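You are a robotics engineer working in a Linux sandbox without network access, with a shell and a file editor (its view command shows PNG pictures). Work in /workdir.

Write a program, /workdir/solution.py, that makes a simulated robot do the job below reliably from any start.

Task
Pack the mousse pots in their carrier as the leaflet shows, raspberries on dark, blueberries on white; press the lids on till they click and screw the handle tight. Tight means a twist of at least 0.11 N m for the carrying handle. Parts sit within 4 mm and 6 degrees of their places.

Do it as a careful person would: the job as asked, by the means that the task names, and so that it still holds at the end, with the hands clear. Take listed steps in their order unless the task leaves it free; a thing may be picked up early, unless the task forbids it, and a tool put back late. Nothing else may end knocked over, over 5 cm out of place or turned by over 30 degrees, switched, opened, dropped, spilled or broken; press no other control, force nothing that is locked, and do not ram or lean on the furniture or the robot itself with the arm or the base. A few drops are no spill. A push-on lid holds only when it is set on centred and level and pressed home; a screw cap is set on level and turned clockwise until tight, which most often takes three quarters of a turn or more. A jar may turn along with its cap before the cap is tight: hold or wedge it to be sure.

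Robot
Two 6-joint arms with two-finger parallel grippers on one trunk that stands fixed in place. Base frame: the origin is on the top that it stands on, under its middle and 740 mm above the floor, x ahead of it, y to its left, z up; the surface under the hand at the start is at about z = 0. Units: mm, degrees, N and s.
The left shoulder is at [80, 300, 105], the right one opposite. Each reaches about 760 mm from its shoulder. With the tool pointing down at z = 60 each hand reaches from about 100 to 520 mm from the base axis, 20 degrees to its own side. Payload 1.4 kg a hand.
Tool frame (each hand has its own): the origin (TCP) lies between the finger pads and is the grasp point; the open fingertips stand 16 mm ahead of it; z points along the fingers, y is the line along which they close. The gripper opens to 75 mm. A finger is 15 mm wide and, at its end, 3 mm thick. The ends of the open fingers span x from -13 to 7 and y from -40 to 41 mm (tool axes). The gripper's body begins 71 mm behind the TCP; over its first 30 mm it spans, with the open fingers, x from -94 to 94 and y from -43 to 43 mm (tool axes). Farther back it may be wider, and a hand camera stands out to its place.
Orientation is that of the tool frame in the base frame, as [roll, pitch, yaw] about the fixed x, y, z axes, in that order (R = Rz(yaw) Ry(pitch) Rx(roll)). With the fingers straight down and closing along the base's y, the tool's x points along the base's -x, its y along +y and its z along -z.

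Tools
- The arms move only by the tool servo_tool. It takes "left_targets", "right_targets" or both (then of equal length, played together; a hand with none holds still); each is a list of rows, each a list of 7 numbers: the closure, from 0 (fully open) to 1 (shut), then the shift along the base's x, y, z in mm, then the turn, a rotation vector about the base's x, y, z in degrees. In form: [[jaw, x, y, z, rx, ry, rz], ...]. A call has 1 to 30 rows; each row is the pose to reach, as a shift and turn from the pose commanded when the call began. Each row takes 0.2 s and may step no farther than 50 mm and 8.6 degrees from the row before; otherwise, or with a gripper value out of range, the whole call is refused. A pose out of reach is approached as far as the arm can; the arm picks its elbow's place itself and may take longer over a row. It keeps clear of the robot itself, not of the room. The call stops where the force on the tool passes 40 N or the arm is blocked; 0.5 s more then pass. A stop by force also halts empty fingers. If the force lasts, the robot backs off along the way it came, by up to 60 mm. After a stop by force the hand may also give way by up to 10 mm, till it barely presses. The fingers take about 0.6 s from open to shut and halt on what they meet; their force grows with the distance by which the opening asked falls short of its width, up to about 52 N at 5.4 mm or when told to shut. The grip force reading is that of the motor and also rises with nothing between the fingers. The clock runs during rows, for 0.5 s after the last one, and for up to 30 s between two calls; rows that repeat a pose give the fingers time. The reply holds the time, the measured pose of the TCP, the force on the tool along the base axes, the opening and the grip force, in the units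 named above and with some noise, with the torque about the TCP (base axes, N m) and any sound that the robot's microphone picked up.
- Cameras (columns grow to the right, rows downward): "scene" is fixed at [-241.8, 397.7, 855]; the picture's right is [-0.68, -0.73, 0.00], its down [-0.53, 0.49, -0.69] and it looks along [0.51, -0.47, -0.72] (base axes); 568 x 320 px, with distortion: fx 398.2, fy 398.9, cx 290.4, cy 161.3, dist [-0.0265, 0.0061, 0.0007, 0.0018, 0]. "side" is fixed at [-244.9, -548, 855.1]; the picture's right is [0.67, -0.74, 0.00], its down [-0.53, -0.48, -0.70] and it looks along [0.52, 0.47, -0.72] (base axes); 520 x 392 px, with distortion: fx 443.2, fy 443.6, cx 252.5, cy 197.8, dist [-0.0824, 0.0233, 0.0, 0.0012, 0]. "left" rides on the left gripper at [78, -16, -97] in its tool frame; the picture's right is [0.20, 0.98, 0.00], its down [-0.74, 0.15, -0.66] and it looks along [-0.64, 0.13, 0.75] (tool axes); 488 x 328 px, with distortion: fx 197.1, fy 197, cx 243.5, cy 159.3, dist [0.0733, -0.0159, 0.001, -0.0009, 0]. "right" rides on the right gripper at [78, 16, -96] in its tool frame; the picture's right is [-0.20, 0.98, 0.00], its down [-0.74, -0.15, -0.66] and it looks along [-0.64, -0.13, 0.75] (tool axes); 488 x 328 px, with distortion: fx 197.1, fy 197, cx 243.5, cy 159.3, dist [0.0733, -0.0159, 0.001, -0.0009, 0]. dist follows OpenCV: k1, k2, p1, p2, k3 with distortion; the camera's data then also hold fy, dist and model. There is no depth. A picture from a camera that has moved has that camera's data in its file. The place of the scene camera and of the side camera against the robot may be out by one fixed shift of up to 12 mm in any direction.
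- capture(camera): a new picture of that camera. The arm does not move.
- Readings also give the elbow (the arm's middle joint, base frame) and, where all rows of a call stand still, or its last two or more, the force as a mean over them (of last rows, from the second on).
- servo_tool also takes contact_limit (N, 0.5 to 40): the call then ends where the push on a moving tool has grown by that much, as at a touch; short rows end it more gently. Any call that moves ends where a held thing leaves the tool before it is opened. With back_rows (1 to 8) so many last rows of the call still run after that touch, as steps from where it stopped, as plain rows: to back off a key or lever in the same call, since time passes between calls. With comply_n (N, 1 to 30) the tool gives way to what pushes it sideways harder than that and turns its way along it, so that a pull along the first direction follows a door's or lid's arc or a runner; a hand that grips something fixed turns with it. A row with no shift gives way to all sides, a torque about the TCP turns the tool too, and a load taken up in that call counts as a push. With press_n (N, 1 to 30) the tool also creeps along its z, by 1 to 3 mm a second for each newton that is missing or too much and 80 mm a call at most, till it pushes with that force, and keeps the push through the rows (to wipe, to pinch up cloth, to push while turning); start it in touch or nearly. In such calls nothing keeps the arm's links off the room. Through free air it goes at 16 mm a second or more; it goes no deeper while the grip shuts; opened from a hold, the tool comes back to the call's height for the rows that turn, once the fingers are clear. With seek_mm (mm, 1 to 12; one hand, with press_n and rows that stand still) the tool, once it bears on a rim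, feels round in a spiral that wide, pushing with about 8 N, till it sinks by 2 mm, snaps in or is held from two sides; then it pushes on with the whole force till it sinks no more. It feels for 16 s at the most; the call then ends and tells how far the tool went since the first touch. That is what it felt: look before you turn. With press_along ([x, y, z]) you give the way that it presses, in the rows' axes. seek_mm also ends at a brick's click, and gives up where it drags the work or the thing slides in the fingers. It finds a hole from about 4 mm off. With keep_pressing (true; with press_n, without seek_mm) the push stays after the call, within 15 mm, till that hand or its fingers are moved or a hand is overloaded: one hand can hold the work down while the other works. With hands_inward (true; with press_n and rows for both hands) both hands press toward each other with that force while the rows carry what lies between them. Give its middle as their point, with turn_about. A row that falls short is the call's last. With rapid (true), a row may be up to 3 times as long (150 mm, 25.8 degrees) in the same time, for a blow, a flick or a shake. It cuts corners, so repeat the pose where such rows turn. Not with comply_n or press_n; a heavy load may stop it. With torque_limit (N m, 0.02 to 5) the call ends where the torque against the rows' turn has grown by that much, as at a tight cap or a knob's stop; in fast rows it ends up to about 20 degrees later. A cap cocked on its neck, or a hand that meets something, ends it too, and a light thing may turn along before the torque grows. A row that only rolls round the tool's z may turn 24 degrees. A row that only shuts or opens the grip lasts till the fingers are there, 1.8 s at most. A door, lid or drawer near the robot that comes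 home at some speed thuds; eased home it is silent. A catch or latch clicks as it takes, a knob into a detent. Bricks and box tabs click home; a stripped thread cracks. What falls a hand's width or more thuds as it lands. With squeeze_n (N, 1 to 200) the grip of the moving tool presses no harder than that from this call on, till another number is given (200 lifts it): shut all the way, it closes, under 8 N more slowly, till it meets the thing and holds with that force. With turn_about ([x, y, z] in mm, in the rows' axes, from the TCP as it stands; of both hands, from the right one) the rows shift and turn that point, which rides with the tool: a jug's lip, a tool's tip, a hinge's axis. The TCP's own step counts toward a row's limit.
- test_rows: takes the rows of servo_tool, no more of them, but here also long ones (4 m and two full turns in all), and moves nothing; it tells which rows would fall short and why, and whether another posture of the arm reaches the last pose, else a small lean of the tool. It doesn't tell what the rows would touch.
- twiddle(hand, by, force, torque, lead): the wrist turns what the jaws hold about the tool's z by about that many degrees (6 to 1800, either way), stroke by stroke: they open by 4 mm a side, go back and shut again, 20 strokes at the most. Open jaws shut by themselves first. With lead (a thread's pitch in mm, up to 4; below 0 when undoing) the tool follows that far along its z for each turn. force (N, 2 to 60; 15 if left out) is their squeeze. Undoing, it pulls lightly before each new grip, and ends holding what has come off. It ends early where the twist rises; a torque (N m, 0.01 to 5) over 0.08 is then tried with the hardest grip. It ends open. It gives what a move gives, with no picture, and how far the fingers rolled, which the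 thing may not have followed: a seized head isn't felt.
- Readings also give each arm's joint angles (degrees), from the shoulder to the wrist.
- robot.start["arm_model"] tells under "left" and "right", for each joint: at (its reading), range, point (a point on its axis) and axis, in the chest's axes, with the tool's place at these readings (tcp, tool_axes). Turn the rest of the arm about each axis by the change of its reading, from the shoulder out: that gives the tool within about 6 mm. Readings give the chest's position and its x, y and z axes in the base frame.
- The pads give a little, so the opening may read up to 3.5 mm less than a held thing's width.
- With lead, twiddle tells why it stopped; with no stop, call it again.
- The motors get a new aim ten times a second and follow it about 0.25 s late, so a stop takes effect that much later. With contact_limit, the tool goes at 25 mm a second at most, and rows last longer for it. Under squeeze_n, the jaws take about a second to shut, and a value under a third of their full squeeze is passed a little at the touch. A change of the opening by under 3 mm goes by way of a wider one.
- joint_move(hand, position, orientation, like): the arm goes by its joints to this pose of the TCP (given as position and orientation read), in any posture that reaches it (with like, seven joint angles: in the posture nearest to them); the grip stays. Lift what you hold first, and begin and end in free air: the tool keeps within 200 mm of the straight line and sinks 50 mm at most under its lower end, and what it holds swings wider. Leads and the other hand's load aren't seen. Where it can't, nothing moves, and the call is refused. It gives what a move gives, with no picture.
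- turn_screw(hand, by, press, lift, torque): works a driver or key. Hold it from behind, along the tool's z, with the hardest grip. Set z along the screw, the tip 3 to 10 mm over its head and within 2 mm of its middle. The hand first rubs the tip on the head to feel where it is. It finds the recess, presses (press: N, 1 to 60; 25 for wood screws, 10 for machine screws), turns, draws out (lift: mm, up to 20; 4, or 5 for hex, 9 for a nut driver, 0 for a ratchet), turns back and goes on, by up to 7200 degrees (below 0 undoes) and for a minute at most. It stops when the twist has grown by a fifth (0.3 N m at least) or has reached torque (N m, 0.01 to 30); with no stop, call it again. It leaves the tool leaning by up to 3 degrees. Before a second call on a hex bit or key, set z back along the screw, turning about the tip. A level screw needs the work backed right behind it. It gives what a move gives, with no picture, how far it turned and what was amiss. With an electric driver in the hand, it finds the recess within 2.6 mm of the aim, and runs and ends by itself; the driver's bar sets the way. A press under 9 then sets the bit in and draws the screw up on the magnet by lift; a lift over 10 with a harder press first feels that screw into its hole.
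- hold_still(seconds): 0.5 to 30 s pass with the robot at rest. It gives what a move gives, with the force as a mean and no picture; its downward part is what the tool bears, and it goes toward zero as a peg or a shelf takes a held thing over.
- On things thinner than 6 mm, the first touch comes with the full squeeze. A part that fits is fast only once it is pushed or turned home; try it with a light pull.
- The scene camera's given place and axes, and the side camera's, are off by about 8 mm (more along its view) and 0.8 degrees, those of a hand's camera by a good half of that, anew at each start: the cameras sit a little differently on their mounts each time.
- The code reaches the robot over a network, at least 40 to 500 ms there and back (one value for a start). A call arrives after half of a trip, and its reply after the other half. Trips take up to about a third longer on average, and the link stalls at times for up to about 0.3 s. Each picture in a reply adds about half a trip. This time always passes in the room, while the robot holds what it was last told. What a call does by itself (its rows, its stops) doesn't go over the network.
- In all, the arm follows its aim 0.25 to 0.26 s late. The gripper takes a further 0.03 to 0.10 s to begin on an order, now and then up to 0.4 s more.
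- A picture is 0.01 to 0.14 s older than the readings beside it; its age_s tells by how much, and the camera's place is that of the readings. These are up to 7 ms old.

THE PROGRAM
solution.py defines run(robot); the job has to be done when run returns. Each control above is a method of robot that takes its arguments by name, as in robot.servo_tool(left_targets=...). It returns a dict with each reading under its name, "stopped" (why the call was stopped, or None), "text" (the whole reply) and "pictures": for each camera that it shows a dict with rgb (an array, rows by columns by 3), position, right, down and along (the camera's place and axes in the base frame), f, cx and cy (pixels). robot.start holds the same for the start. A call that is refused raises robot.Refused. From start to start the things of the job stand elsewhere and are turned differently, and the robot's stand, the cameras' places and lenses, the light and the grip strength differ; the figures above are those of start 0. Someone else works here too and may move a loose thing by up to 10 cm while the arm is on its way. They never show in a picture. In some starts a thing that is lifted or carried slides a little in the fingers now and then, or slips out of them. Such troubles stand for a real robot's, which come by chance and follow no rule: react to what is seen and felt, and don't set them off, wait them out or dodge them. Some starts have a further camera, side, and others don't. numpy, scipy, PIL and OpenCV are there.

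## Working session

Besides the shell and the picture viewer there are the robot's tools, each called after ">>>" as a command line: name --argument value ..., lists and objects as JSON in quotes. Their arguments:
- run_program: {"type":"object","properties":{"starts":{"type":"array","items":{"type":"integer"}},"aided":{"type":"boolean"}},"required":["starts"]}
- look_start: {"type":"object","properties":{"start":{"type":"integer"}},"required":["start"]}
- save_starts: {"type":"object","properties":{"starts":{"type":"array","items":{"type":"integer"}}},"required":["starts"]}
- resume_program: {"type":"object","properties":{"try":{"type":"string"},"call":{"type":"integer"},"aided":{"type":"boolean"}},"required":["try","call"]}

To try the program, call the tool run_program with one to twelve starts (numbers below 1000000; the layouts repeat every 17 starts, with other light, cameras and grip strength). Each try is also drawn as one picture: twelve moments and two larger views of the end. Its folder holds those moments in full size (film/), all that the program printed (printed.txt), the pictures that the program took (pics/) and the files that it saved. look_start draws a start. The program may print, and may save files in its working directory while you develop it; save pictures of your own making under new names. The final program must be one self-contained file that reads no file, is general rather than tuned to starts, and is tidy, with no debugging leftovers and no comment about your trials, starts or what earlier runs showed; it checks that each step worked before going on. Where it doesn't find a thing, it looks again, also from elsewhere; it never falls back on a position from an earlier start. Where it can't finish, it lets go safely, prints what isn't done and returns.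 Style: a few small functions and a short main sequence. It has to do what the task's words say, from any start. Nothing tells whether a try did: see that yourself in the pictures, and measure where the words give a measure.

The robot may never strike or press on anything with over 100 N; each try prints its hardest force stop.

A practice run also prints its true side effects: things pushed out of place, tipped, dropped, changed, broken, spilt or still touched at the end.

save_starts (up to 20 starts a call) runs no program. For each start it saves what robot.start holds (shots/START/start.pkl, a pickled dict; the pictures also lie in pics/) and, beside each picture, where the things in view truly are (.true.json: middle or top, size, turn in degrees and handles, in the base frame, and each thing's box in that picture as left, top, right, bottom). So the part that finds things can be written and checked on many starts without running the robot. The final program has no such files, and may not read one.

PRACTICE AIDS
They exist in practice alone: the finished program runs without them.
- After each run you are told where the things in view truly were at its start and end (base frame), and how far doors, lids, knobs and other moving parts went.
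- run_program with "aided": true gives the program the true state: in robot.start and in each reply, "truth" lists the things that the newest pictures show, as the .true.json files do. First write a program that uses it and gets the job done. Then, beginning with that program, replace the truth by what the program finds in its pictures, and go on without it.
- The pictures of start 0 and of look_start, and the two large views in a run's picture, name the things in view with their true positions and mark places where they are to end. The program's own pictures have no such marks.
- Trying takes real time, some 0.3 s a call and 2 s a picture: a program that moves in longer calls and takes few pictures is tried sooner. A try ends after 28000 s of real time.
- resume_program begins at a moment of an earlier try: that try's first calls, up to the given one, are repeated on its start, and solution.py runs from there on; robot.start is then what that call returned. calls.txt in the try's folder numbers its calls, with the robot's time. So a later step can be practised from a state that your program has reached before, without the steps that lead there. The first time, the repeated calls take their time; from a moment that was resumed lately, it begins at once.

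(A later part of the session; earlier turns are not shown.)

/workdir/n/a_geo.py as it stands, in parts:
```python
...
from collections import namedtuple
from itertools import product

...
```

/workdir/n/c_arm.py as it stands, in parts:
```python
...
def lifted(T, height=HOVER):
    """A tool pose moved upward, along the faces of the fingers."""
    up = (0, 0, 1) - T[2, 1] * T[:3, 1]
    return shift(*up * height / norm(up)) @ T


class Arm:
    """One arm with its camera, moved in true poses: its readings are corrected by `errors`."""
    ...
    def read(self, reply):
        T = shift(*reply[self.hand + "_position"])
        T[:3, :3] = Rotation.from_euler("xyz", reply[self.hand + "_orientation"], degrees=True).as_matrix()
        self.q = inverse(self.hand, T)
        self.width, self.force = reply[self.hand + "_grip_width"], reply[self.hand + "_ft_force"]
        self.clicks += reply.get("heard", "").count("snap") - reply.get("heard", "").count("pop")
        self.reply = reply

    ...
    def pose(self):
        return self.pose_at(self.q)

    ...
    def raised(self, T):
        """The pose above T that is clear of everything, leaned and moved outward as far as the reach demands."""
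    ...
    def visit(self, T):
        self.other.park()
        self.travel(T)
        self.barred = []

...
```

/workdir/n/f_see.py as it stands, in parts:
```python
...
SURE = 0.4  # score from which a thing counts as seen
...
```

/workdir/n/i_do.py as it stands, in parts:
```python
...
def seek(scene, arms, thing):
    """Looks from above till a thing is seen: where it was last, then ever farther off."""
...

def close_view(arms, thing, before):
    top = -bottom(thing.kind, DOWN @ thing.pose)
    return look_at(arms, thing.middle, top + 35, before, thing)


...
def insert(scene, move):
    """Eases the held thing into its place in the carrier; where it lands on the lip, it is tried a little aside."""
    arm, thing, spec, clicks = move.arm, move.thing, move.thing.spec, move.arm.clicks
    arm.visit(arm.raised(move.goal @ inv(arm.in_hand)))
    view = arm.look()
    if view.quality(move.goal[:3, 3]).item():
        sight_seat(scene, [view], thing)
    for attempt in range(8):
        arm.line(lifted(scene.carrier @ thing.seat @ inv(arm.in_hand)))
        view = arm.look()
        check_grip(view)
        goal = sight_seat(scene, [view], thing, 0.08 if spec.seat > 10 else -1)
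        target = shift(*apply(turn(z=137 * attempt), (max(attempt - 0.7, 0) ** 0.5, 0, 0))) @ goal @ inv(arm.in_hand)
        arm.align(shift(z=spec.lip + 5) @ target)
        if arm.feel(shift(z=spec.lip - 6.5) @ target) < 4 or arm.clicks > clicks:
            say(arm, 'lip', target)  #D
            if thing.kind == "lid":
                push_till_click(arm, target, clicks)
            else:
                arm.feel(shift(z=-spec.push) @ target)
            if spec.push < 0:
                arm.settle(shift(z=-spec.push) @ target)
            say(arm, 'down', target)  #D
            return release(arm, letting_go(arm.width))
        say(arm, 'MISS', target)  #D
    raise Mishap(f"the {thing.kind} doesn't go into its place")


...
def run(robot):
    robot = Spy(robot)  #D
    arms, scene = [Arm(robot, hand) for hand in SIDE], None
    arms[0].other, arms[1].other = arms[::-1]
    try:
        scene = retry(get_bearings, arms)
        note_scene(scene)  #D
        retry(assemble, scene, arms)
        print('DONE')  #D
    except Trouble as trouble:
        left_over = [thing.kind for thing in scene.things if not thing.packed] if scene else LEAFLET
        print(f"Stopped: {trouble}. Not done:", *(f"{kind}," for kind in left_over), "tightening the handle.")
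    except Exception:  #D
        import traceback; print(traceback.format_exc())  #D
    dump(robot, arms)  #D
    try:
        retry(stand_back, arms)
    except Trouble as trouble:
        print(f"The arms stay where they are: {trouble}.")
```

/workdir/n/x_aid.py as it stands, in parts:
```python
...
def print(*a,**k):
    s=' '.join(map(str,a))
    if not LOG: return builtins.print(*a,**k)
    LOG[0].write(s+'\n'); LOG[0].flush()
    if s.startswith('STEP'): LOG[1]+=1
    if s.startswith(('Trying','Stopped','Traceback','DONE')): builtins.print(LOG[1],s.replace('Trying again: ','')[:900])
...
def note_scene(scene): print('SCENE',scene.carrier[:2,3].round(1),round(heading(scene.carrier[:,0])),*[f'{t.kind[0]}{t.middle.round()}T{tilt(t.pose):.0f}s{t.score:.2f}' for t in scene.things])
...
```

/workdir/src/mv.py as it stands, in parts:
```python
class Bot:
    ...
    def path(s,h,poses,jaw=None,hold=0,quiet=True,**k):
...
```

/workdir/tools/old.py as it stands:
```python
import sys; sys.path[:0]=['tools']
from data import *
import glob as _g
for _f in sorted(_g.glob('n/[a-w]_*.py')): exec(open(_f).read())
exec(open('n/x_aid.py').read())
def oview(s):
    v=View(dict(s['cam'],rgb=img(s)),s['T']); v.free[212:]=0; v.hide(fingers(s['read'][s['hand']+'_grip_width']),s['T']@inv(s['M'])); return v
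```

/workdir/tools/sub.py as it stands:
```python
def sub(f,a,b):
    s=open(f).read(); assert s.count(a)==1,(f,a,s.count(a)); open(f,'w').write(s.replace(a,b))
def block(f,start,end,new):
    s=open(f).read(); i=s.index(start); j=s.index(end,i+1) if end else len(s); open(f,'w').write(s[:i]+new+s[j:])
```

```bash
cd /workdir && sed -n 328,350p /tmp/fk11/log.txt | cut -c1-170; grep -n "beyond" -B8 /tmp/fk3/log.txt | head -30 | cut -c1-170
```

```text
  v110 seen [ 438. -311.   72.] T0.0 s0.90 
 plan right cost 0.3 lean 20 room 22 inset 0,0 goal [214. -72.  43.] tip 0 n 3 [-2. 15. 89. 57.  0. -2.] [ 56.  -8. 106.  62.  -1.   3.]
  v111 hover [ 438. -311.   72.] T0.0 s0.90 
  #801 t0 entry [-0.  0.  0. -0. -0. -0.] F [0.5, -0.4, 1.1] w 56.5 c 36
  #802 t0 round [-0.  0.  0. -0. -0. -0.] F [0.5, -0.4, 1.1] w 56.5 c 36
  #803 t0 grip [-0.  0.  0. -0. -0. -0.] F [0.5, -0.4, 1.1] w 34.5 c 36
  v112 gripped [ 438. -311.   72.] T0.0 s0.90 
Trying again: a pose is beyond the right arm's reach.
  #817 t0 entry [-0.  0.  0. -0. -0. -0.] F [0.5, -0.4, 1.1] w 34.5 c 36
  #818 t0 set [-0.  0.  0. -0. -0. -0.] F [0.5, -0.4, 1.1] w 34.5 c 36
  v114 seen [ 438. -311.   72.] T0.0 s0.90 
 plan right cost 0.7 lean 20 room 22 inset 0,0 goal [214. -72.  43.] tip 0 n 2 [ -2.  15.  89.  57.   4. -11.] [ 56.  -8. 106.  62.  -1.   3.]
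  v115 hover [ 438. -311.   72.] T0.0 s0.90 
  #834 t0 entry [-0.  0.  0. -0. -0. -0.] F [0.5, -0.4, 1.1] w 56.5 c 36
  #835 t0 round [-0.  0.  0. -0. -0. -0.] F [0.5, -0.4, 1.1] w 56.5 c 36
  #836 t0 grip [-0.  0.  0. -0. -0. -0.] F [0.5, -0.4, 1.1] w 34.5 c 36
  v116 gripped [ 438. -311.   72.] T0.0 s0.90 
    carrier s0.90 [ 0.  0.  0. -0.] | err 
    local s0.90 [214. -72.  43.] 
  #849 t0 entry [-0. -0.  0.  0. -0.  0.] F [0.5, -0.4, 1.1] w 34.5 c 36
  #850 t0 lip [-0.  -0.   1.5  0.  -0.   0. ] F [0.5, -0.4, 1.1] w 34.5 c 36
  #851 t0 down [-0. -0. -2.  0. -0.  0.] F [0.5, -0.4, 1.1] w 34.5 c 36
  v119 seat [214. -72. 100.] T0.0 s0.90 
21- plan left cost 0.8 lean 10 room 22 inset 0,0 goal [270.  82.  23.] tip 0 n 5 [-42. -27. 143.  56.   3. -22.] [-46.   9. 107.  54.  -0.  -1.]
22-  v7 hover [159. 200.  29.] T0.0 s0.90 
23-  #55 t0 entry [-0.  0.  0.  0.  0.  0.] F [-0.2, -0.1, -0.1] w 74.0 c 0
24-  #56 t0 round [-0.  0.  0.  0.  0.  0.] F [-0.2, -0.1, -0.1] w 74.0 c 0
25-  #57 t0 grip [-0.  0.  0.  0.  0.  0.] F [-0.2, -0.1, -0.1] w 52 c 0
26-  v8 gripped [159. 200.  29.] T0.0 s0.90 
27-    carrier s0.90 [0. 0. 0. 0.] | err 
28-    local s0.90 [270.46  82.08  23.  ] 
29:Trying again: a pose is beyond the left arm's reach.
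--
144- plan left cost 3.4 lean 20 room 22 inset 0,0 goal [368.  74.  73.] tip 0 n 13 [ -6.  -6. 132.  35.  -1.   4.] [-36.  15.  95.  51.   0.  -1.]
145-  v57 hover [325. 273.  24.] T0.0 s0.90 
146-  #383 t0 entry [-0.  0.  0.  0.  0.  0.] F [-0.2, -0.1, -0.1] w 42.00000000000001 c 0
147-  #384 t0 round [-0.  0.  0.  0.  0.  0.] F [-0.2, -0.1, -0.1] w 42.00000000000001 c 0
148-  #385 t0 grip [-0.  0.  0.  0.  0.  0.] F [-0.2, -0.1, -0.1] w 20 c 0
149-  v58 gripped [325. 273.  24.] T0.0 s0.90 
150-    carrier s0.90 [0. 0. 0. 0.] | err 
151-    local s0.90 [368.08  73.54  73.  ] 
152:Trying again: a pose is beyond the left arm's reach.
--
160- plan left cost 1.4 lean 15 room 22 inset 0,0 goal [368.  74.  73.] tip 0 n 13 [ -6.  -1. 126.  42.   6. -25.] [-36.  20.  88.  58.   0.  -1.]
161-  v65 hover [325. 273.  24.] T0.0 s0.90 
162-  #441 t0 entry [-0.  0.  0. -0. -0. -0.] F [-0.2, -0.1, -0.1] w 42.00000000000001 c 0
163-  #442 t0 round [-0.  0.  0.  0.  0.  0.] F [-0.2, -0.1, -0.1] w 42.00000000000001 c 0
164-  #443 t0 grip [-0.  0.  0.  0.  0.  0.] F [-0.2, -0.1, -0.1] w 20 c 0
165-  v66 gripped [325. 273.  24.] T0.0 s0.90 
166-    carrier s0.90 [0. 0. 0. 0.] | err 
167-    local s0.90 [368.08  73.54  73.  ] 
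168:Trying again: a pose is beyond the left arm's reach.
--
```

```bash
cd /workdir && export OMP_NUM_THREADS=1 OPENBLAS_NUM_THREADS=1; cat > tools/fake4.py <<'E'
exec(open('tools/fake2.py').read().split('old.run(F)')[0])
_f=Arm.follow
def follow(self,path,**k):
    if min(map(margin,path))<-2: builtins.print(self.q.round(),np.array(path).round()[::2],self.pose[:3,3],sep='\n'); import traceback; traceback.print_stack(limit=5); sys.exit()
    return _f(self,path,**k)
Arm.follow=follow
old.run(F)
E
python3 tools/fake4.py 3 2>&1 | tail -22 & python3 tools/fake4.py 11 > /tmp/f11.txt 2>&1; wait; tail -22 /tmp/f11.txt
```

```text
    if min(map(margin,path))<-2: builtins.print(self.q.round(),np.array(path).round()[::2],self.pose[:3,3],sep='\n'); import traceback; traceback.print_stack(limit=5); sys.exit()
[-45.  10.  77.  84.  -0.  -1.]
[[-46.  10.  77.  84.  -0.  -0.]
 [-46.  10.  77.  83.  -1.   2.]
 [-46.  10.  78.  83.  -1.   6.]
 [-46.  10.  79.  82.  -2.  12.]
 [-47.   9.  80.  82.  -4.  20.]
 [-47.   9.  82.  81.  -5.  30.]
 [-47.   8.  84.  81.  -7.  41.]
 [-48.   8.  86.  81.  -8.  53.]
 [-48.   8.  88.  81.  -9.  66.]
 [-48.   7.  89.  81. -10.  80.]
 [-48.   7.  91.  82. -10.  93.]
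 [-48.   7.  93.  83. -10. 107.]
 [-48.   7.  95.  83.  -9. 119.]
 [-48.   7.  96.  84.  -8. 131.]
 [-47.   6.  97.  84.  -7. 140.]
 [-47.   6.  98.  84.  -6. 148.]
 [-47.   6.  99.  83.  -5. 154.]
 [-47.   6. 100.  83.  -4. 158.]
 [-47.   6. 100.  83.  -4. 159.]]
[270.45  82.09 194.01]
  File "<string>", line 255, in pack
  File "<string>", line 230, in bring
  File "<string>", line 134, in insert
  File "<string>", line 138, in line
  File "/workdir/tools/fake4.py", line 4, in follow
    if min(map(margin,path))<-2: builtins.print(self.q.round(),np.array(path).round()[::2],self.pose[:3,3],sep='\n'); import traceback; traceback.print_stack(limit=5); sys.exit()
[55. -4. 78. 84. -0.  2.]
[[ 55.  -4.  78.  84.  -1.   3.]
 [ 56.  -4.  79.  83.  -2.   7.]
 [ 56.  -4.  80.  83.  -5.  15.]
 [ 57.  -4.  82.  83.  -9.  27.]
 [ 58.  -3.  83.  83. -13.  40.]
 [ 58.  -2.  84.  85. -16.  54.]
 [ 59.  -0.  85.  87. -18.  66.]
 [ 59.   1.  85.  89. -19.  77.]
 [ 59.   2.  85.  91. -19.  83.]
 [ 59.   2.  85.  91. -19.  85.]]
[210.28 -77.35 255.3 ]
```

```bash
cd /workdir && export OMP_NUM_THREADS=1 OPENBLAS_NUM_THREADS=1; cat > /tmp/e.py <<'E'
import sys; sys.path.insert(0,'tools')
from sub import *
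D='n/i_do.py'
sub(D,'''    arm.visit(arm.raised(move.goal @ inv(arm.in_hand)))
''','''    spin = inv(scene.carrier @ thing.seat) @ move.goal
    arm.visit(arm.raised(move.goal @ inv(arm.in_hand)))
''')
sub(D,"lifted(scene.carrier @ thing.seat @ inv(arm.in_hand))","lifted(scene.carrier @ thing.seat @ spin @ inv(arm.in_hand))")
sub(D,"0.08 if spec.seat > 10 else -1)","0.08 if spec.seat > 10 else -1) @ spin")
sub(D,'''def close_view(''','''def seek_missing(scene, arms):
    """Looks for what has not been seen yet, so that no hand runs into it."""
    for thing in scene.things:
        if thing.score < SURE:
            with suppress(Trouble):
                seek(scene, arms, thing)


def close_view(''')
sub(D,'''        note_scene(scene)  #D
''','''        note_scene(scene)  #D
        seek_missing(scene, arms)
        note_scene(scene)  #D
''')
sub('n/a_geo.py','from itertools','from contextlib import suppress\nfrom itertools')
E
python3 /tmp/e.py; python3 tools/fake4.py 3 2>&1 | tail -8 & python3 tools/fake4.py 11 > /tmp/f11.txt 2>&1; wait; tail -8 /tmp/f11.txt; ./mk chaos
```

```text
14 the handle doesn't get tight.
15 the handle doesn't get tight.
16 Stopped: the handle doesn't get tight. Not done: tightening the handle.
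14 the handle doesn't get tight.
15 the handle doesn't get tight.
16 Stopped: the handle doesn't get tight. Not done: tightening the handle.
```

>>> run_program --starts '[62,57,55,17,20,7,30]' --aided true

```text
start 62: the simulator could not run this start; take another

start 57: the simulator could not run this start; take another

start 55: the program ran to its end; ended at 5140 s after 2867 calls; force stops 0; side effects: none; picture: runs/029_start55/film.png
truly, at the start (base frame, mm): pot carrier middle [409.0, -57.0, 33.0], turned -101.0 degrees; dark mousse pot middle [486.0, -212.0, 44.0], turned -176.0 degrees; raspberry middle [263.0, 19.0, 25.0], turned 86.0 degrees; white mousse pot middle [467.0, 120.0, 44.0], turned 113.0 degrees; blueberry middle [494.0, 210.0, 24.0], turned -177.0 degrees; white mousse pot middle [379.0, 287.0, 44.0], turned 130.0 degrees; blueberry middle [197.0, 164.0, 24.0], turned -97.0 degrees; dark mousse pot middle [289.0, 99.0, 44.0], turned 29.0 degrees; raspberry middle [273.0, -101.0, 25.0], turned -63.0 degrees; dome lid middle [267.0, -323.0, 31.0], turned 30.0 degrees; dome lid middle [558.0, -337.0, 16.0], turned -2.0 degrees; dome lid middle [242.0, -408.0, 31.0], turned 29.0 degrees; dome lid middle [195.0, -69.0, 31.0], turned -143.0 degrees; carrying handle middle [475.0, -383.0, 72.0], turned 119.0 degrees; maple board middle [353.0, -60.0, 8.0], turned -90.0 degrees; mousse pot leaflet middle [633.0, -23.0, 133.0], turned -91.0 degrees
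truly, at the end (base frame, mm): pot carrier middle [410.0, -57.0, 33.0], turned -101.0 degrees; dark mousse pot middle [352.0, -95.0, 52.0], turned -154.0 degrees; raspberry middle [352.0, -94.0, 83.0], turned 65.0 degrees; white mousse pot middle [449.0, -114.0, 52.0], turned 102.0 degrees; blueberry middle [374.0, -1.0, 82.0], turned 131.0 degrees; white mousse pot middle [372.0, 0.0, 52.0], turned 83.0 degrees; blueberry middle [448.0, -114.0, 82.0], turned -96.0 degrees; dark mousse pot middle [468.0, -19.0, 52.0], turned 5.0 degrees; raspberry middle [473.0, -21.0, 83.0], turned -52.0 degrees; dome lid middle [352.0, -95.0, 89.0], turned 76.0 degrees; dome lid middle [372.0, 0.0, 89.0], turned 47.0 degrees; dome lid middle [449.0, -114.0, 89.0], turned 75.0 degrees; dome lid middle [468.0, -19.0, 89.0], turned -165.0 degrees; carrying handle middle [410.0, -57.0, 96.0], turned 145.0 degrees
5 the raspberry is off its place.
5 the raspberry is off its place.
7 the blueberry is off its place.
7 the blueberry is off its place.
7 the fingers missed the blueberry.
8 Trying DROP blueberry [433. -84. 177.]
8 the blueberry slipped out of the fingers.
8 the blueberry is off its place.
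11 Trying DROP lid [465. -22. 107.]
11 the lid slipped out of the fingers.
11 the raspberry is off its place.
11 the dark pot is off its place.
11 what looked like a dark pot is none.
11 a dark pot can't be found.
11 Stopped: GIVE UP dark pot
11 a raspberry can't be found.
11 Stopped: GIVE UP raspberry
11 what looked like a lid is none.
11 what looked like a lid is none.
11 what looked like a lid is none.
11 what looked like a lid is none.
11 what looked like a lid is none.
11 what looked like a lid is none.
11 what looked like a lid is none.
11 Stopped: GIVE UP lid
13 Trying DROP handle [409. -57. 176.]
13 the handle slipped out of the fingers.
13 what looked like a handle is none.
13 the carrier is not where it was.
13 the handle is off its place.
13 what looked like a handle is none.
14 DONE

start 17: the simulator could not run this start; take another

start 20: the program ran to its end; ended at 2304 s after 1470 calls; force stops 0; side effects: none; picture: runs/029_start20/film.png
truly, at the start (base frame, mm): pot carrier middle [315.0, 29.0, 33.0], turned 175.0 degrees; dark mousse pot middle [474.0, 50.0, 44.0], turned 73.0 degrees; raspberry middle [449.0, 165.0, 25.0], turned 151.0 degrees; white mousse pot middle [316.0, 371.0, 44.0], turned 75.0 degrees; blueberry middle [325.0, 273.0, 24.0], turned -7.0 degrees; white mousse pot middle [500.0, 357.0, 44.0], turned 172.0 degrees; blueberry middle [405.0, 276.0, 24.0], turned 48.0 degrees; dark mousse pot middle [159.0, 200.0, 29.0], turned -131.0 degrees; raspberry middle [216.0, -148.0, 25.0], turned -62.0 degrees; dome lid middle [317.0, -251.0, 31.0], turned 6.0 degrees; dome lid middle [470.0, -310.0, 31.0], turned -85.0 degrees; dome lid middle [172.0, 18.0, 24.0], turned 67.0 degrees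; dome lid middle [480.0, -151.0, 31.0], turned -120.0 degrees; carrying handle middle [170.0, -83.0, 57.0], turned 130.0 degrees; maple board middle [353.0, 40.0, 8.0], turned -90.0 degrees; mousse pot leaflet middle [636.0, 20.0, 133.0], turned -89.0 degrees
truly, at the end (base frame, mm): pot carrier middle [315.0, 29.0, 33.0], turned 175.0 degrees; dark mousse pot middle [269.0, 82.0, 52.0], turned 58.0 degrees; raspberry middle [268.0, 81.0, 83.0], turned 126.0 degrees; white mousse pot middle [261.0, -16.0, 52.0], turned -8.0 degrees; blueberry middle [261.0, -16.0, 82.0], turned -51.0 degrees; white mousse pot middle [367.0, 74.0, 52.0], turned 133.0 degrees; blueberry middle [366.0, 73.0, 82.0], turned -97.0 degrees; dark mousse pot middle [358.0, -24.0, 52.0], turned -163.0 degrees; raspberry middle [357.0, -25.0, 83.0], turned -71.0 degrees; dome lid middle [269.0, 82.0, 89.0], turned 92.0 degrees; dome lid middle [367.0, 74.0, 89.0], turned -23.0 degrees; dome lid middle [261.0, -16.0, 89.0], turned 62.0 degrees; dome lid middle [358.0, -24.0, 89.0], turned -93.0 degrees; carrying handle middle [315.0, 29.0, 96.0], turned 166.0 degrees
4 what looked like a white pot is none.
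5 Trying DROP raspberry [359. -26. 174.]
5 the raspberry slipped out of the fingers.
7 the blueberry is off its place.
7 the blueberry is off its place.
12 Trying DROP lid [323. -19. 191.]
12 the lid slipped out of the fingers.
13 Trying DROP handle [168. -84. 204.]
13 the handle slipped out of the fingers.
14 DONE

start 7: the simulator could not run this start; take another

start 30: the program ran to its end; ended at 6777 s after 4305 calls; force stops 0; side effects: none; picture: runs/029_start30/film.png
truly, at the start (base frame, mm): pot carrier middle [395.0, -89.0, 33.0], turned -166.0 degrees; dark mousse pot middle [227.0, 302.0, 29.0], turned 86.0 degrees; raspberry middle [226.0, 66.0, 25.0], turned -166.0 degrees; white mousse pot middle [166.0, 229.0, 29.0], turned -91.0 degrees; blueberry middle [202.0, -180.0, 24.0], turned -129.0 degrees; white mousse pot middle [383.0, 231.0, 44.0], turned 87.0 degrees; blueberry middle [341.0, 116.0, 24.0], turned 108.0 degrees; dark mousse pot middle [305.0, 298.0, 29.0], turned -6.0 degrees; raspberry middle [211.0, -75.0, 25.0], turned -31.0 degrees; dome lid middle [179.0, -386.0, 26.0], turned 75.0 degrees; dome lid middle [245.0, -282.0, 31.0], turned 5.0 degrees; dome lid middle [459.0, -383.0, 31.0], turned 7.0 degrees; dome lid middle [354.0, -293.0, 31.0], turned 176.0 degrees; carrying handle middle [291.0, -469.0, 72.0], turned 52.0 degrees; maple board middle [353.0, -110.0, 8.0], turned -90.0 degrees; mousse pot leaflet middle [629.0, -94.0, 133.0], turned -91.0 degrees
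truly, at the end (base frame, mm): pot carrier middle [396.0, -89.0, 33.0], turned -166.0 degrees; dark mousse pot middle [337.0, -54.0, 52.0], turned 8.0 degrees; raspberry middle [338.0, -55.0, 83.0], turned -117.0 degrees; white mousse pot middle [432.0, -30.0, 52.0], turned -149.0 degrees; blueberry middle [367.0, -149.0, 82.0], turned -180.0 degrees; white mousse pot middle [360.0, -148.0, 52.0], turned 9.0 degrees; blueberry middle [432.0, -30.0, 82.0], turned 80.0 degrees; dark mousse pot middle [455.0, -126.0, 52.0], turned -23.0 degrees; raspberry middle [456.0, -126.0, 83.0], turned -67.0 degrees; dome lid middle [360.0, -148.0, 90.0], turned -38.0 degrees; dome lid middle [337.0, -54.0, 89.0], turned 55.0 degrees; dome lid middle [432.0, -30.0, 89.0], turned 50.0 degrees; dome lid middle [455.0, -126.0, 89.0], turned -161.0 degrees; carrying handle middle [388.0, -20.0, 47.0], turned -173.0 degrees
6 Trying DROP raspberry [230.  64. 161.]
6 the raspberry slipped out of the fingers.
6 what looked like a raspberry is none.
8 the blueberry is off its place.
10 Trying DROP lid [ 355. -198.  185.]
10 the lid slipped out of the fingers.
10 a place in the carrier is not as it should be.
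10 a place in the carrier is not as it should be.
10 the right arm finds no clear way.
10 the lid is off its place.
10 the blueberry is off its place.
10 the white pot is off its place.
10 what looked like a white pot is none.
10 what looked like a white pot is none.
10 the white pot is off its place.
10 the white pot is no longer where it was.
10 what looked like a white pot is none.
10 what looked like a white pot is none.
10 the white pot is no longer where it was.
10 Stopped: GIVE UP white pot
10 a blueberry can't be found.
10 Stopped: GIVE UP blueberry
10 what looked like a lid is none.
10 what looked like a lid is none.
10 what looked like a lid is none.
10 Stopped: GIVE UP lid
13 Trying DROP handle [396. -89. 203.]
13 the handle slipped out of the fingers.
13 what looked like a handle is none.
13 what looked like a handle is none.
13 the handle is no longer where it was.
13 what looked like a handle is none.
13 the carrier is not where it was.
13 what looked like a handle is none.
13 what looked like a handle is none.
13 Stopped: GIVE UP handle
13 Traceback (most recent call last):
  File "solution.py", line 1500, in run
    retry(assemble, scene, arms)
    ~~~~~^^^^^^^^^^^^^^^^^^^^^^^
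  File "solution.py", line 1472, in retry
    return step(*arguments)
  File "solution.py", line 1479, in assemble
    pack(scene, arms)
    ~~~~^^^^^^^^^^^^^
  File "solution.py", line 1391, in pack
    if thing.failures > 7: give_up(scene, thing); doubtful = []; continue  #D
                           ~~~~~~~^^^^^^^^^^^^^^
  File "solution.py", line 1599, in give_up
    if thing.kind=='handle': raise KeyError
                             ^^^^^^^^^^^^^^
KeyError
```

```bash
cd /workdir; ls -la --time-style=full-iso runs/029_*/ | cut -c1-110 | grep -v "^total\|\.$"; for r in 62 57 17 7; do echo == $r; tail -3 runs/029_start$r/log.txt | cut -c1-150; done
```

```text
runs/029_start17/:
drwxr-xr-x  2 agent agent 69632 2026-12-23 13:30:59.346859837 +0000 .link
-rw-r--r--  1 agent agent 19477 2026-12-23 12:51:36.298965959 +0000 log.txt
drwxr-xr-x  2 agent agent 12288 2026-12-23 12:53:19.554961322 +0000 pics
-rw-r--r--  1 agent agent   248 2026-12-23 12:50:26.528464670 +0000 printed.txt
-rw-r--r--  1 agent agent 78647 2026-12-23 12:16:31.147088531 +0000 solution.py

runs/029_start20/:
-rw-r--r--  1 agent agent 2663660 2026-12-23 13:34:50.382849462 +0000 calls.pkl
-rw-r--r--  1 agent agent   33991 1970-01-01 00:00:00.000000000 +0000 calls.txt
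-rw-r--r--  1 agent agent  839691 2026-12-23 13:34:50.418849460 +0000 data.pkl
drwxr-xr-x  2 agent agent    4096 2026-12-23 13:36:20.814845401 +0000 film
-rw-r--r--  1 agent agent 1311754 1970-01-01 00:00:00.000000000 +0000 film.png
-rw-r--r--  1 agent agent   32451 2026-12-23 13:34:50.352082817 +0000 log.txt
drwxr-xr-x  2 agent agent   20480 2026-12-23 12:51:12.552896867 +0000 pics
-rw-r--r--  1 agent agent     357 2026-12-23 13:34:50.352082817 +0000 printed.txt
-rw-r--r--  1 agent agent   78647 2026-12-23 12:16:29.962200695 +0000 solution.py

runs/029_start30/:
-rw-r--r--  1 agent agent 8160425 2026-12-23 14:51:34.834642681 +0000 calls.pkl
-rw-r--r--  1 agent agent  102507 1970-01-01 00:00:00.000000000 +0000 calls.txt
-rw-r--r--  1 agent agent 2000740 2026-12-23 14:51:34.910642678 +0000 data.pkl
drwxr-xr-x  2 agent agent    4096 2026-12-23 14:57:31.922626645 +0000 film
-rw-r--r--  1 agent agent 1332583 1970-01-01 00:00:00.000000000 +0000 film.png
-rw-r--r--  1 agent agent   65403 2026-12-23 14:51:34.742642685 +0000 log.txt
drwxr-xr-x  2 agent agent   36864 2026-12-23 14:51:33.682211428 +0000 pics
-rw-r--r--  1 agent agent    1968 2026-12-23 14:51:34.742642685 +0000 printed.txt
-rw-r--r--  1 agent agent   78647 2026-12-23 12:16:27.524834563 +0000 solution.py

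runs/029_start55/:
-rw-r--r--  1 agent agent 5259337 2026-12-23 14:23:40.306717882 +0000 calls.pkl
-rw-r--r--  1 agent agent   67754 1970-01-01 00:00:00.000000000 +0000 calls.txt
-rw-r--r--  1 agent agent 1540611 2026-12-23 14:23:40.334717881 +0000 data.pkl
drwxr-xr-x  2 agent agent    4096 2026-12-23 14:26:21.954710623 +0000 film
-rw-r--r--  1 agent agent 1339052 1970-01-01 00:00:00.000000000 +0000 film.png
-rw-r--r--  1 agent agent   47024 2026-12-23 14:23:40.269849928 +0000 log.txt
drwxr-xr-x  2 agent agent   36864 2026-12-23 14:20:20.485732345 +0000 pics
-rw-r--r--  1 agent agent    1097 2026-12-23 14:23:40.269849928 +0000 printed.txt
-rw-r--r--  1 agent agent   78647 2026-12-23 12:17:02.063704880 +0000 solution.py

runs/029_start57/:
drwxr-xr-x  2 agent agent 69632 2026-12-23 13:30:29.514861177 +0000 .link
-rw-r--r--  1 agent agent 25936 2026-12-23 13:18:01.746894759 +0000 log.txt
drwxr-xr-x  2 agent agent 20480 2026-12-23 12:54:23.258958461 +0000 pics
-rw-r--r--  1 agent agent   152 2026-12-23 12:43:39.274987382 +0000 printed.txt
-rw-r--r--  1 agent agent 78647 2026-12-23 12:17:01.759771980 +0000 solution.py

runs/029_start62/:
drwxr-xr-x  2 agent agent 69632 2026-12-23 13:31:00.250668756 +0000 .link
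-rw-r--r--  1 agent agent 23719 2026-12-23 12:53:53.986959776 +0000 log.txt
drwxr-xr-x  2 agent agent 16384 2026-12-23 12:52:14.894964226 +0000 pics
-rw-r--r--  1 agent agent   351 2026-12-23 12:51:10.814967104 +0000 printed.txt
-rw-r--r--  1 agent agent 78647 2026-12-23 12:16:58.087103649 +0000 solution.py

runs/029_start7/:
drwxr-xr-x  2 agent agent 69632 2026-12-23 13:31:08.394958149 +0000 .link
-rw-r--r--  1 agent agent 23678 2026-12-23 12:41:30.014993187 +0000 log.txt
drwxr-xr-x  2 agent agent 20480 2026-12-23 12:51:36.260393287 +0000 pics
-rw-r--r--  1 agent agent   303 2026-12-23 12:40:21.110996281 +0000 printed.txt
-rw-r--r--  1 agent agent 78647 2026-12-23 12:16:31.078067747 +0000 solution.py
== 62
    carrier s0.70 [-0.4  0.7 -0.1 -0.2] | err [-1.3  1.9 -0.1]
  v182 seen [279.1 -52.3  57.8] T156.7 s0.66 | err [-0.9 -0.3  5.8] T0
  v183 seen [281.1 -49.3  54.9] T15.7 s0.51 | err [1.1 2.7 2.9] T0
== 57
  v186 seen [ 496.1 -222.1   31. ] T0.0 s0.80 | err [ 2.1 -1.1  0. ] T0
 plan right cost 2.4 lean 25 room 22 inset 0,0 goal [284.  90.  73.] tip 0 n 7 [10. 27. 93. 36.  0. -0.] [60. 26. 81. 49.  1.  0.]
  v187 hover [ 495.7 -220.    31.7] T0.0 s0.79 | err [1.7 1.  0.7] T0
== 17
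    carrier s0.71 [-1.3  0.1  0.8 -0. ] | err [-1.2  1.3  0.8]
    local s0.90 [ 154.33 -140.64   73.88] 
    off 1.9 true [-1.  2.] z83.0 T0
== 7
    carrier s0.53 [-2.9  0.6  0.2  0. ] | err [0.2 1.1 0.2]
    local s0.00 [ 325.75 -143.54   73.22] 
    off 1.5 true [0. 0.] z89.0 T0
```

```bash
cd /workdir && free -m; cat /sys/fs/cgroup/memory.max /sys/fs/cgroup/memory.events 2>/dev/null; ps aux --sort=-rss | head -5 | cut -c1-150; df -h /workdir | tail -1; for r in 62 57 17 7; do echo == $r; cat runs/029_start$r/printed.txt; done
```

```text
               total        used        free      shared  buff/cache   available
Mem:            3984         347        3685          13         151        3637
Swap:              0           0           0
USER       PID %CPU %MEM    VSZ   RSS TTY      STAT START   TIME COMMAND
root         1  0.6  0.3  66860 14052 ?        S<Ll 03:10   4:28 /process_api --firecracker-init --addr 0.0.0.0:2024 --max-ws-buffer-size 32768 --bloc
agent    28612  0.0  0.1   7112  4232 ?        R    14:59   0:00 ps aux --sort=-rss
agent      445  0.0  0.0   5988  3440 ?        Ss   03:10   0:00 bash /dev/fd/3
/dev/vda        252G  4.6G   77G   6% /
== 62
5 the raspberry is off its place.
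8 Trying DROP blueberry [280. -45. 177.]
8 the blueberry slipped out of the fingers.
8 the white pot is off its place.
8 the white pot is no longer where it was.
8 there is no way to grip the white pot.
8 the white pot is off its place.
8 what looked like a white pot is none.
8 what looked like a white pot is none.
== 57
5 the raspberry is off its place.
7 the blueberry is off its place.
8 the blueberry slipped out of the fingers.
8 what looked like a blueberry is none.
== 17
2 the dark pot slipped out of the fingers.
3 the right arm finds no clear way.
6 what looked like a raspberry is none.
8 Trying DROP blueberry [313. 285. 174.]
8 the blueberry slipped out of the fingers.
8 the blueberry slipped out of the fingers.
== 7
5 Trying DROP raspberry [328.  -7. 182.]
5 the raspberry slipped out of the fingers.
7 the blueberry is off its place.
8 what looked like a blueberry is none.
11 Trying DROP lid [300. -52. 135.]
11 the lid slipped out of the fingers.
11 the raspberry is off its place.
11 the dark pot is off its place.
```

```bash
cd /workdir && f(){ grep -v " entry \| round \| push \|gripped" runs/029_start$1/log.txt | grep -A$3 "$2" | head -$3 | sed 's/  */ /g' | cut -c1-130; }; echo 62; f 62 "DROP blue" 16; echo 7; f 7 "DROP lid" 30; echo 30; f 30 "DROP lid" 75 | grep -v "carrier s\|seat\|off \|local s.*] $"
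```

```text
62
Trying DROP blueberry [280. -45. 177.]
Trying again: the blueberry slipped out of the fingers.
 carrier s0.73 [-1.1 -0.8 -0.2 0. ] | err [-1.2 1.2 -0.2]
 v116 seat [192.9 -4.4 83.5] T0.0 s0.75 | err [-0.1 1.6 0.5] T0
 v117 seat [192.9 -4.4 83.5] T0.0 s0.75 | err [-0.1 1.6 0.5] T0
 v118 seat [192.9 -4.4 83.5] T0.0 s0.75 | err [-0.1 1.6 0.5] T0
 carrier s0.69 [ 0.8 0.3 -0.3 0.1] | err [-0.4 1.5 -0.3]
 local s0.90 [192.13 -5.19 72.86] 
 off 1.1 true [1. 1.] z83.0 T0
 v119 seat [ 233.6 -137.1 83.6] T0.0 s0.76 | err [0.6 0.9 0.6] T0
 v120 seat [ 233.6 -137.1 83.6] T0.0 s0.76 | err [0.6 0.9 0.6] T0
 v121 seat [ 233.6 -137.1 83.6] T0.0 s0.76 | err [0.6 0.9 0.6] T0
 carrier s0.66 [ 1.2 -0. 0.5 -0.7] | err [0.8 1.4 0.5]
 local s0.76 [ 235.13 -137.19 73.32] 
 off 1.5 true [-2. 0.] z83.0 T0
 v122 seat [147.4 -91.6 82.1] T0.0 s0.89 | err [-0.6 1.4 0.1] T0
7
Trying DROP lid [300. -52. 135.]
Trying again: the lid slipped out of the fingers.
 carrier s0.74 [ 1.1 -0.9 -0. -0.4] | err [ 0.7 -0. -0. ]
 v151 seat [305.7 -49.4 83. ] T0.0 s0.24 | err [-0.3 -0.4 0. ] T0
 v152 seat [305.7 -49.4 83. ] T0.0 s0.24 | err [-0.3 -0.4 0. ] T0
 v153 seat [305.7 -49.4 83. ] T0.0 s0.24 | err [-0.3 -0.4 0. ] T0
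 carrier s0.52 [-1.3 -0.4 -0. 0.2] | err [-0.5 -0.4 -0. ]
 local s0.41 [306.27 -50.03 73.04] 
 off 0.8 true [0. 1.] z83.0 T0
Trying again: the raspberry is off its place.
 carrier s0.73 [ 0.2 0.9 -0.1 -0. ] | err [-0.3 0.5 -0.1]
 v155 seat [308.2 -49.1 52.4] T0.0 s0.21 | err [2.2 0.9 0.4] T0
 carrier s0.46 [ 1.4 -0.1 0.6 -0.2] | err [1.1 0.4 0.6]
 local s0.00 [308.62 -48.67 23.61] 
 off 0.6 true [-0.8 -1.4] z52.0 T0
Trying again: the dark pot is off its place.
 carrier s0.75 [-0.3 -0.1 0. 0.1] | err [0.8 0.3 0. ]
 v157 seat [ 228.2 -163. 83.7] T0.0 s0.76 | err [-0.8 0. 0.7] T0
 v158 seat [ 228.2 -163. 83.7] T0.0 s0.76 | err [-0.8 0. 0.7] T0
 v159 seat [ 228.2 -163. 83.7] T0.0 s0.76 | err [-0.8 0. 0.7] T0
 carrier s0.70 [-0.5 -0.2 0.6 0.1] | err [0.3 0.2 0.6]
 local s0.84 [ 228.43 -162.97 73.59] 
 off 0.3 true [0. 0.] z83.0 T0
 v160 seat [214. -67.1 89.7] T0.0 s0.72 | err [ 3. -0.1 0.7] T0
 carrier s0.56 [2.8 0.3 0.4 0.7] | err [3.1 0.5 0.4]
 local s0.00 [213.56 -66.88 73.44] 
 off 0.5 true [0. 0.] z89.0 T0
 v161 seat [ 324.5 -144.3 89.6] T0.0 s0.55 | err [-0.5 0.7 0.6] T0
 carrier s0.53 [-2.9 0.6 0.2 0. ] | err [0.2 1.1 0.2]
 local s0.00 [ 325.75 -143.54 73.22] 
30
Trying DROP lid [ 355. -198. 185.]
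Trying again: the lid slipped out of the fingers.
 v154 seen [ 421.7 -233.1 30.7] T180.0 s0.57 | err [-2.3 -0.1 -0.3] T180
 v155 seen [ 422. -232.4 30.7] T180.0 s0.49 | err [-2. 0.6 -0.3] T180
 v156 seen [ 422.8 -233.4 29.9] T180.0 s0.51 | err [-1.2 -0.4 -1.1] T180
 v157 seen [ 423.1 -232.8 29.6] T180.0 s0.55 | err [-0.9 0.2 -1.4] T180
 v158 seen [ 423.1 -232.8 29.6] T180.0 s0.55 | err [-0.9 0.2 -1.4] T180
 plan right cost 32.1 lean 140 room 22 inset 0,0 goal [ 449. -353. 42.] tip 90 n 1540 [-11. 39. 87. 71. 35. 58.] [-13. -0. 134. -3
 v159 hover [ 424.5 -234.8 29.2] T180.0 s0.53 | err [ 0.5 -1.8 -1.8] T180
 #1231 t1576 grip [ 0.4 -0.2 0.1 0. 0. -0. ] F [-0.7, -0.3, -0.5] w 52.4 c 1
 #1244 t1595 set [ 0.7 0.3 1.1 0.1 -0.3 0.1] F [-0.5, -0.3, 1.5] w 52.4 c 1
 v162 seen [ 522.3 -342.7 24.3] T106.6 s0.58 | err [-4.7 0.3 -0.7] T144
 v163 seen [ 526.6 -344.5 21.3] T146.8 s0.50 | err [-0.4 -1.5 -3.7] T144
 v164 seen [ 527.2 -343.7 22.9] T150.0 s0.52 | err [ 0.2 -0.7 -2.1] T144
 v165 seen [ 527.3 -343.6 22.8] T149.6 s0.48 | err [ 0.3 -0.6 -2.2] T144
 v166 seen [ 527. -343.2 22.6] T149.6 s0.45 | err [-0. -0.2 -2.4] T144
 plan right cost 29.8 lean -105 room 22 inset 0,0 goal [ 405. -409. 42.] tip 90 n 486 [ -7. 17. 114. 3. 6. -5.] [ -6. 31. 86. 70. 
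 v167 hover [ 528.6 -342. 23.7] T149.6 s0.41 | err [ 1.6 1. -1.3] T144
 #1299 t1692 grip [ 1.8 -0.7 2.6 -0.2 -0.3 -0.3] F [0.7, -1.0, -0.3] w 52.4 c 1
 #1309 t1706 set [-0.1 0.1 0.2 0. 0.3 -0.1] F [0.6, -0.7, 1.1] w 52.4 c 1
 v170 seen [ 368.8 -460.4 28.1] T88.0 s0.49 | err [-2.2 -1.4 -2.9] T180
 v171 seen [ 371.4 -460.1 24. ] T175.8 s0.61 | err [ 0.4 -1.1 -7. ] T180
 v172 seen [ 372.5 -460.1 23.1] T175.7 s0.60 | err [ 1.5 -1.1 -7.9] T180
 v173 seen [ 371. -460.3 25.4] T178.7 s0.60 | err [-0. -1.3 -5.6] T180
 v174 seen [ 371. -460.4 25.3] T178.6 s0.59 | err [-0. -1.4 -5.7] T180
 plan right cost 34.5 lean -135 room 22 inset 0,0 goal [ 217. -409. 42.] tip 90 n 1644 [-11. 13. 113. 46. -46. 83.] [-77. 12. 132.
 v175 hover [ 370.9 -462.6 26.1] T178.6 s0.64 | err [-0.1 -3.6 -4.9] T180
 #1363 t1806 grip [-1.1 -0. -2.1 0. 0. -0.3] F [-0.8, 0.3, 0.5] w 52.9 c 1
 #1373 t1824 set [-0.4 -0. -0.6 0.1 -0.1 -0.2] F [-0.1, -0.2, 1.2] w 52.9 c 1
 v177 seen [ 249.3 -368.3 30.8] T180.0 s0.57 | err [-2.7 0.7 -0.2] T180
 v178 seen [ 249.9 -367.8 30.6] T180.0 s0.50 | err [-2.1 1.2 -0.4] T180
 v179 seen [ 250. -368.4 30.5] T180.0 s0.46 | err [-2. 0.6 -0.5] T180
 v180 seen [ 250.5 -368.2 30.2] T180.0 s0.49 | err [-1.5 0.8 -0.8] T180
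 v181 seen [ 251.3 -368.3 30. ] T180.0 s0.51 | err [-0.7 0.7 -1. ] T180
 plan right cost 35.5 lean 140 room 22 inset 0,0 goal [ 449. -353. 42.] tip 90 n 1618 [-69. -14. 151. 49. 38. 75.] [-13. -0. 134. 
 v182 hover [ 250.6 -371. 29.6] T180.0 s0.49 | err [-1.4 -2. -1.4] T180
 #1419 t1896 grip [-0.5 1.1 -1.2 0.4 0.2 -0. ] F [-0.6, 0.2, 0.7] w 52.5 c 1
 #1431 t1960 set [-0.1 1.3 1. -0.1 -0.3 0.2] F [-0.9, 0.6, 1.1] w 52.5 c 1
 v185 seen [ 522.4 -337.3 24.3] T106.7 s0.61 | err [-4.6 0.7 -0.7] T144
 v186 seen [ 526.5 -338.5 21.6] T146.6 s0.53 | err [-0.5 -0.5 -3.4] T144
 v187 seen [ 526.8 -338.2 22.9] T149.4 s0.51 | err [-0.2 -0.2 -2.1] T144
 v188 seen [ 527. -337.9 23.4] T149.4 s0.51 | err [-0. 0.1 -1.6] T144
 v189 seen [ 525.7 -337.9 21.7] T145.8 s0.47 | err [-1.3 0.1 -3.3] T144
 plan right cost 31.4 lean -100 room 22 inset 0,0 goal [ 409. -414. 42.] tip 90 n 535 [ -8. 17. 116. 1. 9. -7.] [-11. 33. 80. 72. 
 v190 hover [ 527.4 -337.3 21.9] T145.8 s0.51 | err [ 0.4 0.7 -3.1] T144
 #1482 t2109 grip [ 0.7 0.1 -0.3 -0.2 -0.3 -0.4] F [-0.1, -0.4, 0.8] w 52.4 c 1
 #1491 t2121 set [-0.7 0.1 -0. 0.4 0.4 -0.2] F [-0.7, -0.3, -0.9] w 52.4 c 1
 v195 seen [ 346.1 -430.6 30.7] T180.0 s0.70 | err [-3.9 -0.6 -0.3] T180
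 v196 seen [ 347.1 -430.4 30.5] T180.0 s0.56 | err [-2.9 -0.4 -0.5] T180
 v197 seen [ 346.6 -430.6 30.6] T180.0 s0.49 | err [-3.4 -0.6 -0.4] T180
 v198 seen [ 348.2 -429.7 29.8] T180.0 s0.52 | err [-1.8 0.3 -1.2] T180
 v199 seen [ 349.2 -429. 29.5] T180.0 s0.50 | err [-0.8 1. -1.5] T180
```

```bash
cd /workdir && f(){ grep -v " entry \| round \| push \|gripped\|carrier s\|local\| seat \| off " runs/029_start$1/log.txt | grep -B$4 -A$3 "$2" | head -$(($3+$4)) | sed 's/  */ /g' | cut -c1-150; }; echo 17; f 17 "no clear way" 3 6; f 17 "like a rasp" 2 5;  f 17 "DROP" 16 0 | tail -9; echo 20; f 20 "like a white" 3 5; echo 7; f 7 "like a blue" 3 5; echo 57; f 57 "like a blue" 3 7; grep -h "seat.*52\.[0-9]\] " runs/029*/log.txt | grep -o " s[0-9.-]* " | sort | tr -d '\n'
```

```text
17
 v45 seen [116. 149.9 26.7] T88.0 s0.74 | err [1. 0.9 0.7] T88
 mouth [[0.91 0.89 0.72 0.65]
 [0.62 0.67 0.51 0.37]]
 plan right cost 19.8 lean -40 room 22 inset 0,0 goal [236. 80. 15.] tip 0 n 4011 [ 97. 30. 95. 45. -47. 103.] [ 83. 42. 77. 72. -37. -72.]
 v46 hover [117.4 151. 28. ] T88.0 s0.69 | err [2.4 2. 2. ] T88
 #512 t590 grip [ 0.1 1.7 -1.2 0.8 0.1 -0.6] F [0.1, 0.4, 0.8] w 51.9 c 0
Trying again: the right arm finds no clear way.
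 #527 t608 set [ 0.5 -0.8 1.8 -0.5 -0.2 0.2] F [-0.3, 0.4, -0.7] w 51.9 c 0
 v49 seen [116.5 152.2 25.7] T88.0 s0.89 | err [-0.5 4.2 -0.3] T88
 #994 t1094 down [ 0.4 0.2 1. 0.2 -0.2 -0.1] F [0.2, -0.1, 1.3] w 20.9 c 0
STEP raspberry [-49. 49.] 1013
 v81 seen [386.2 243.4 24.9] T0.0 s0.79 | err [ 0.2 1.4 -0.1] T0
 v82 seen [386.2 243.4 24.9] T0.0 s0.27 | err [70.2 44.4 -0.1] T0
 v83 none [386.2 243.4 24.9] T0.0 s0.16 | err [70.2 44.4 -0.1] T0
Trying again: what looked like a raspberry is none.
 v86 seen [319.5 200.4 24.9] T0.0 s0.74 | err [ 3.5 1.4 -0.1] T0
 v133 seen [317.9 285.6 23.7] T0.0 s0.89 | err [ 0.9 0.6 -0.3] T0
 v134 seen [317.5 285.9 23.9] T0.0 s0.88 | err [ 0.5 0.9 -0.1] T0
 v135 seen [317. 285.8 23.8] T0.0 s0.88 | err [ 0. 0.8 -0.2] T0
 axis 0.20 0.04 0 0
 plan left cost 2.8 lean 30 room 22 inset 0,0 goal [ 248. -177. 73.] tip 0 n 16 [ -7. -21. 145. 25. 7. -12.] [-69. 34. 69. 44. -3. 6.]
 v136 hover [318.2 286.7 24.1] T0.0 s0.88 | err [1.2 1.7 0.1] T0
 #1456 t1755 grip [ 0.5 -0.1 -1.1 -0.1 -0. 0.3] F [-0.5, 0.7, 0.6] w 19.6 c 0
 ! #1462 heard: thud | stopped in row 14 (left hand): the held thing left the tool; the commanded pose is now the measured one
Trying again: the blueberry slipped out of the fingers.
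20
 #261 t390 down [-0.7 1.4 -0.4 0.2 0.1 -0.3] F [0.1, 0.1, 1.2] w 51.7 c 0
STEP white pot [-49. -49.] 265
 v43 seen [313.9 370.1 43.7] T180.0 s0.66 | err [-2.1 -0.9 -0.3] T0
 v44 seen [313.9 370.1 43.7] T180.0 s0.25 | err [47.9 33.1 -0.3] T0
 v45 none [313.9 370.1 43.7] T180.0 s0.17 | err [47.9 33.1 -0.3] T0
Trying again: what looked like a white pot is none.
 v48 seen [266.9 334.4 44.2] T0.0 s0.63 | err [ 0.9 -2.6 0.2] T0
 plan left cost -0.3 lean 15 room 22 inset 0,0 goal [262. -19. 23.] tip 0 n 6 [ 10. -13. 131. 52. 5. -23.] [-56. 21. 92. 55. -1. -2.]
7
 #732 t1010 down [ 0.3 0.5 0.8 0.1 -0.2 -0. ] F [0.5, 0.2, 0.5] w 19.7 c 0
STEP blueberry [-49. -49.] 750
 v113 seen [479.8 274.1 23.4] T0.0 s0.92 | err [-0.2 2.1 -0.6] T0
 v114 seen [479.8 274.1 23.4] T0.0 s0.29 | err [75.8 59.1 -0.6] T0
 v115 none [479.8 274.1 23.4] T0.0 s0.17 | err [75.8 59.1 -0.6] T0
Trying again: what looked like a blueberry is none.
 v118 seen [404.3 214.7 23.4] T0.0 s0.92 | err [ 0.3 -0.3 -0.6] T0
 v119 seen [404.7 214.9 23.3] T0.0 s0.91 | err [ 0.7 -0.1 -0.7] T0
57
 plan left cost 23.4 lean 80 room 22 inset 0,0 goal [377. 271. 18.] tip 36 n 1869 [ 7. 3. 136. 46. -31. -91.] [ -3. -8. 143. 5. -4. 2.]
 v146 hover [294.4 198.8 25.6] T111.0 s0.88 | err [ 0.4 -0.2 0.6] T112
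 #1048 t1506 grip [-1.8 -0.6 -1.2 -0.3 0.4 0.2] F [-0.9, -0.9, 0.2] w 18.5 c 0
 #1060 t1525 set [-0.5 0.4 0.3 -0.2 0.1 -0. ] F [-0.4, -0.6, 2.1] w 18.5 c 0
 v148 seen [383.6 272.5 23.4] T0.0 s0.88 | err [ 0.6 -0.5 -0.6] T180
 v149 seen [383.6 272.5 23.4] T0.0 s0.29 | err [ 18.6 -96.5 -0.6] T180
 v150 none [383.6 272.5 23.4] T0.0 s0.17 | err [ 18.6 -96.5 -0.6] T180
Trying again: what looked like a blueberry is none.
 v153 seen [365.9 369.1 23.4] T0.0 s0.89 | err [ 0.9 0.1 -0.6] T180
 v154 seen [366.1 369.3 23.3] T0.0 s0.89 | err [ 1.1 0.3 -0.7] T180
 s0.21  s0.22  s0.23  s0.25  s0.29  s0.30  s0.37  s0.37  s0.38  s0.39  s0.40  s0.41  s0.42  s0.43  s0.44  s0.44  s0.47  s0.49  s0.51  s0.53  s0.53  s0.54  s0.55  s0.57  s0.58  s0.58  s0.58  s0.60  s0.60  s0.60  s0.61  s0.61  s0.61  s0.61  s0.62  s0.63 
```

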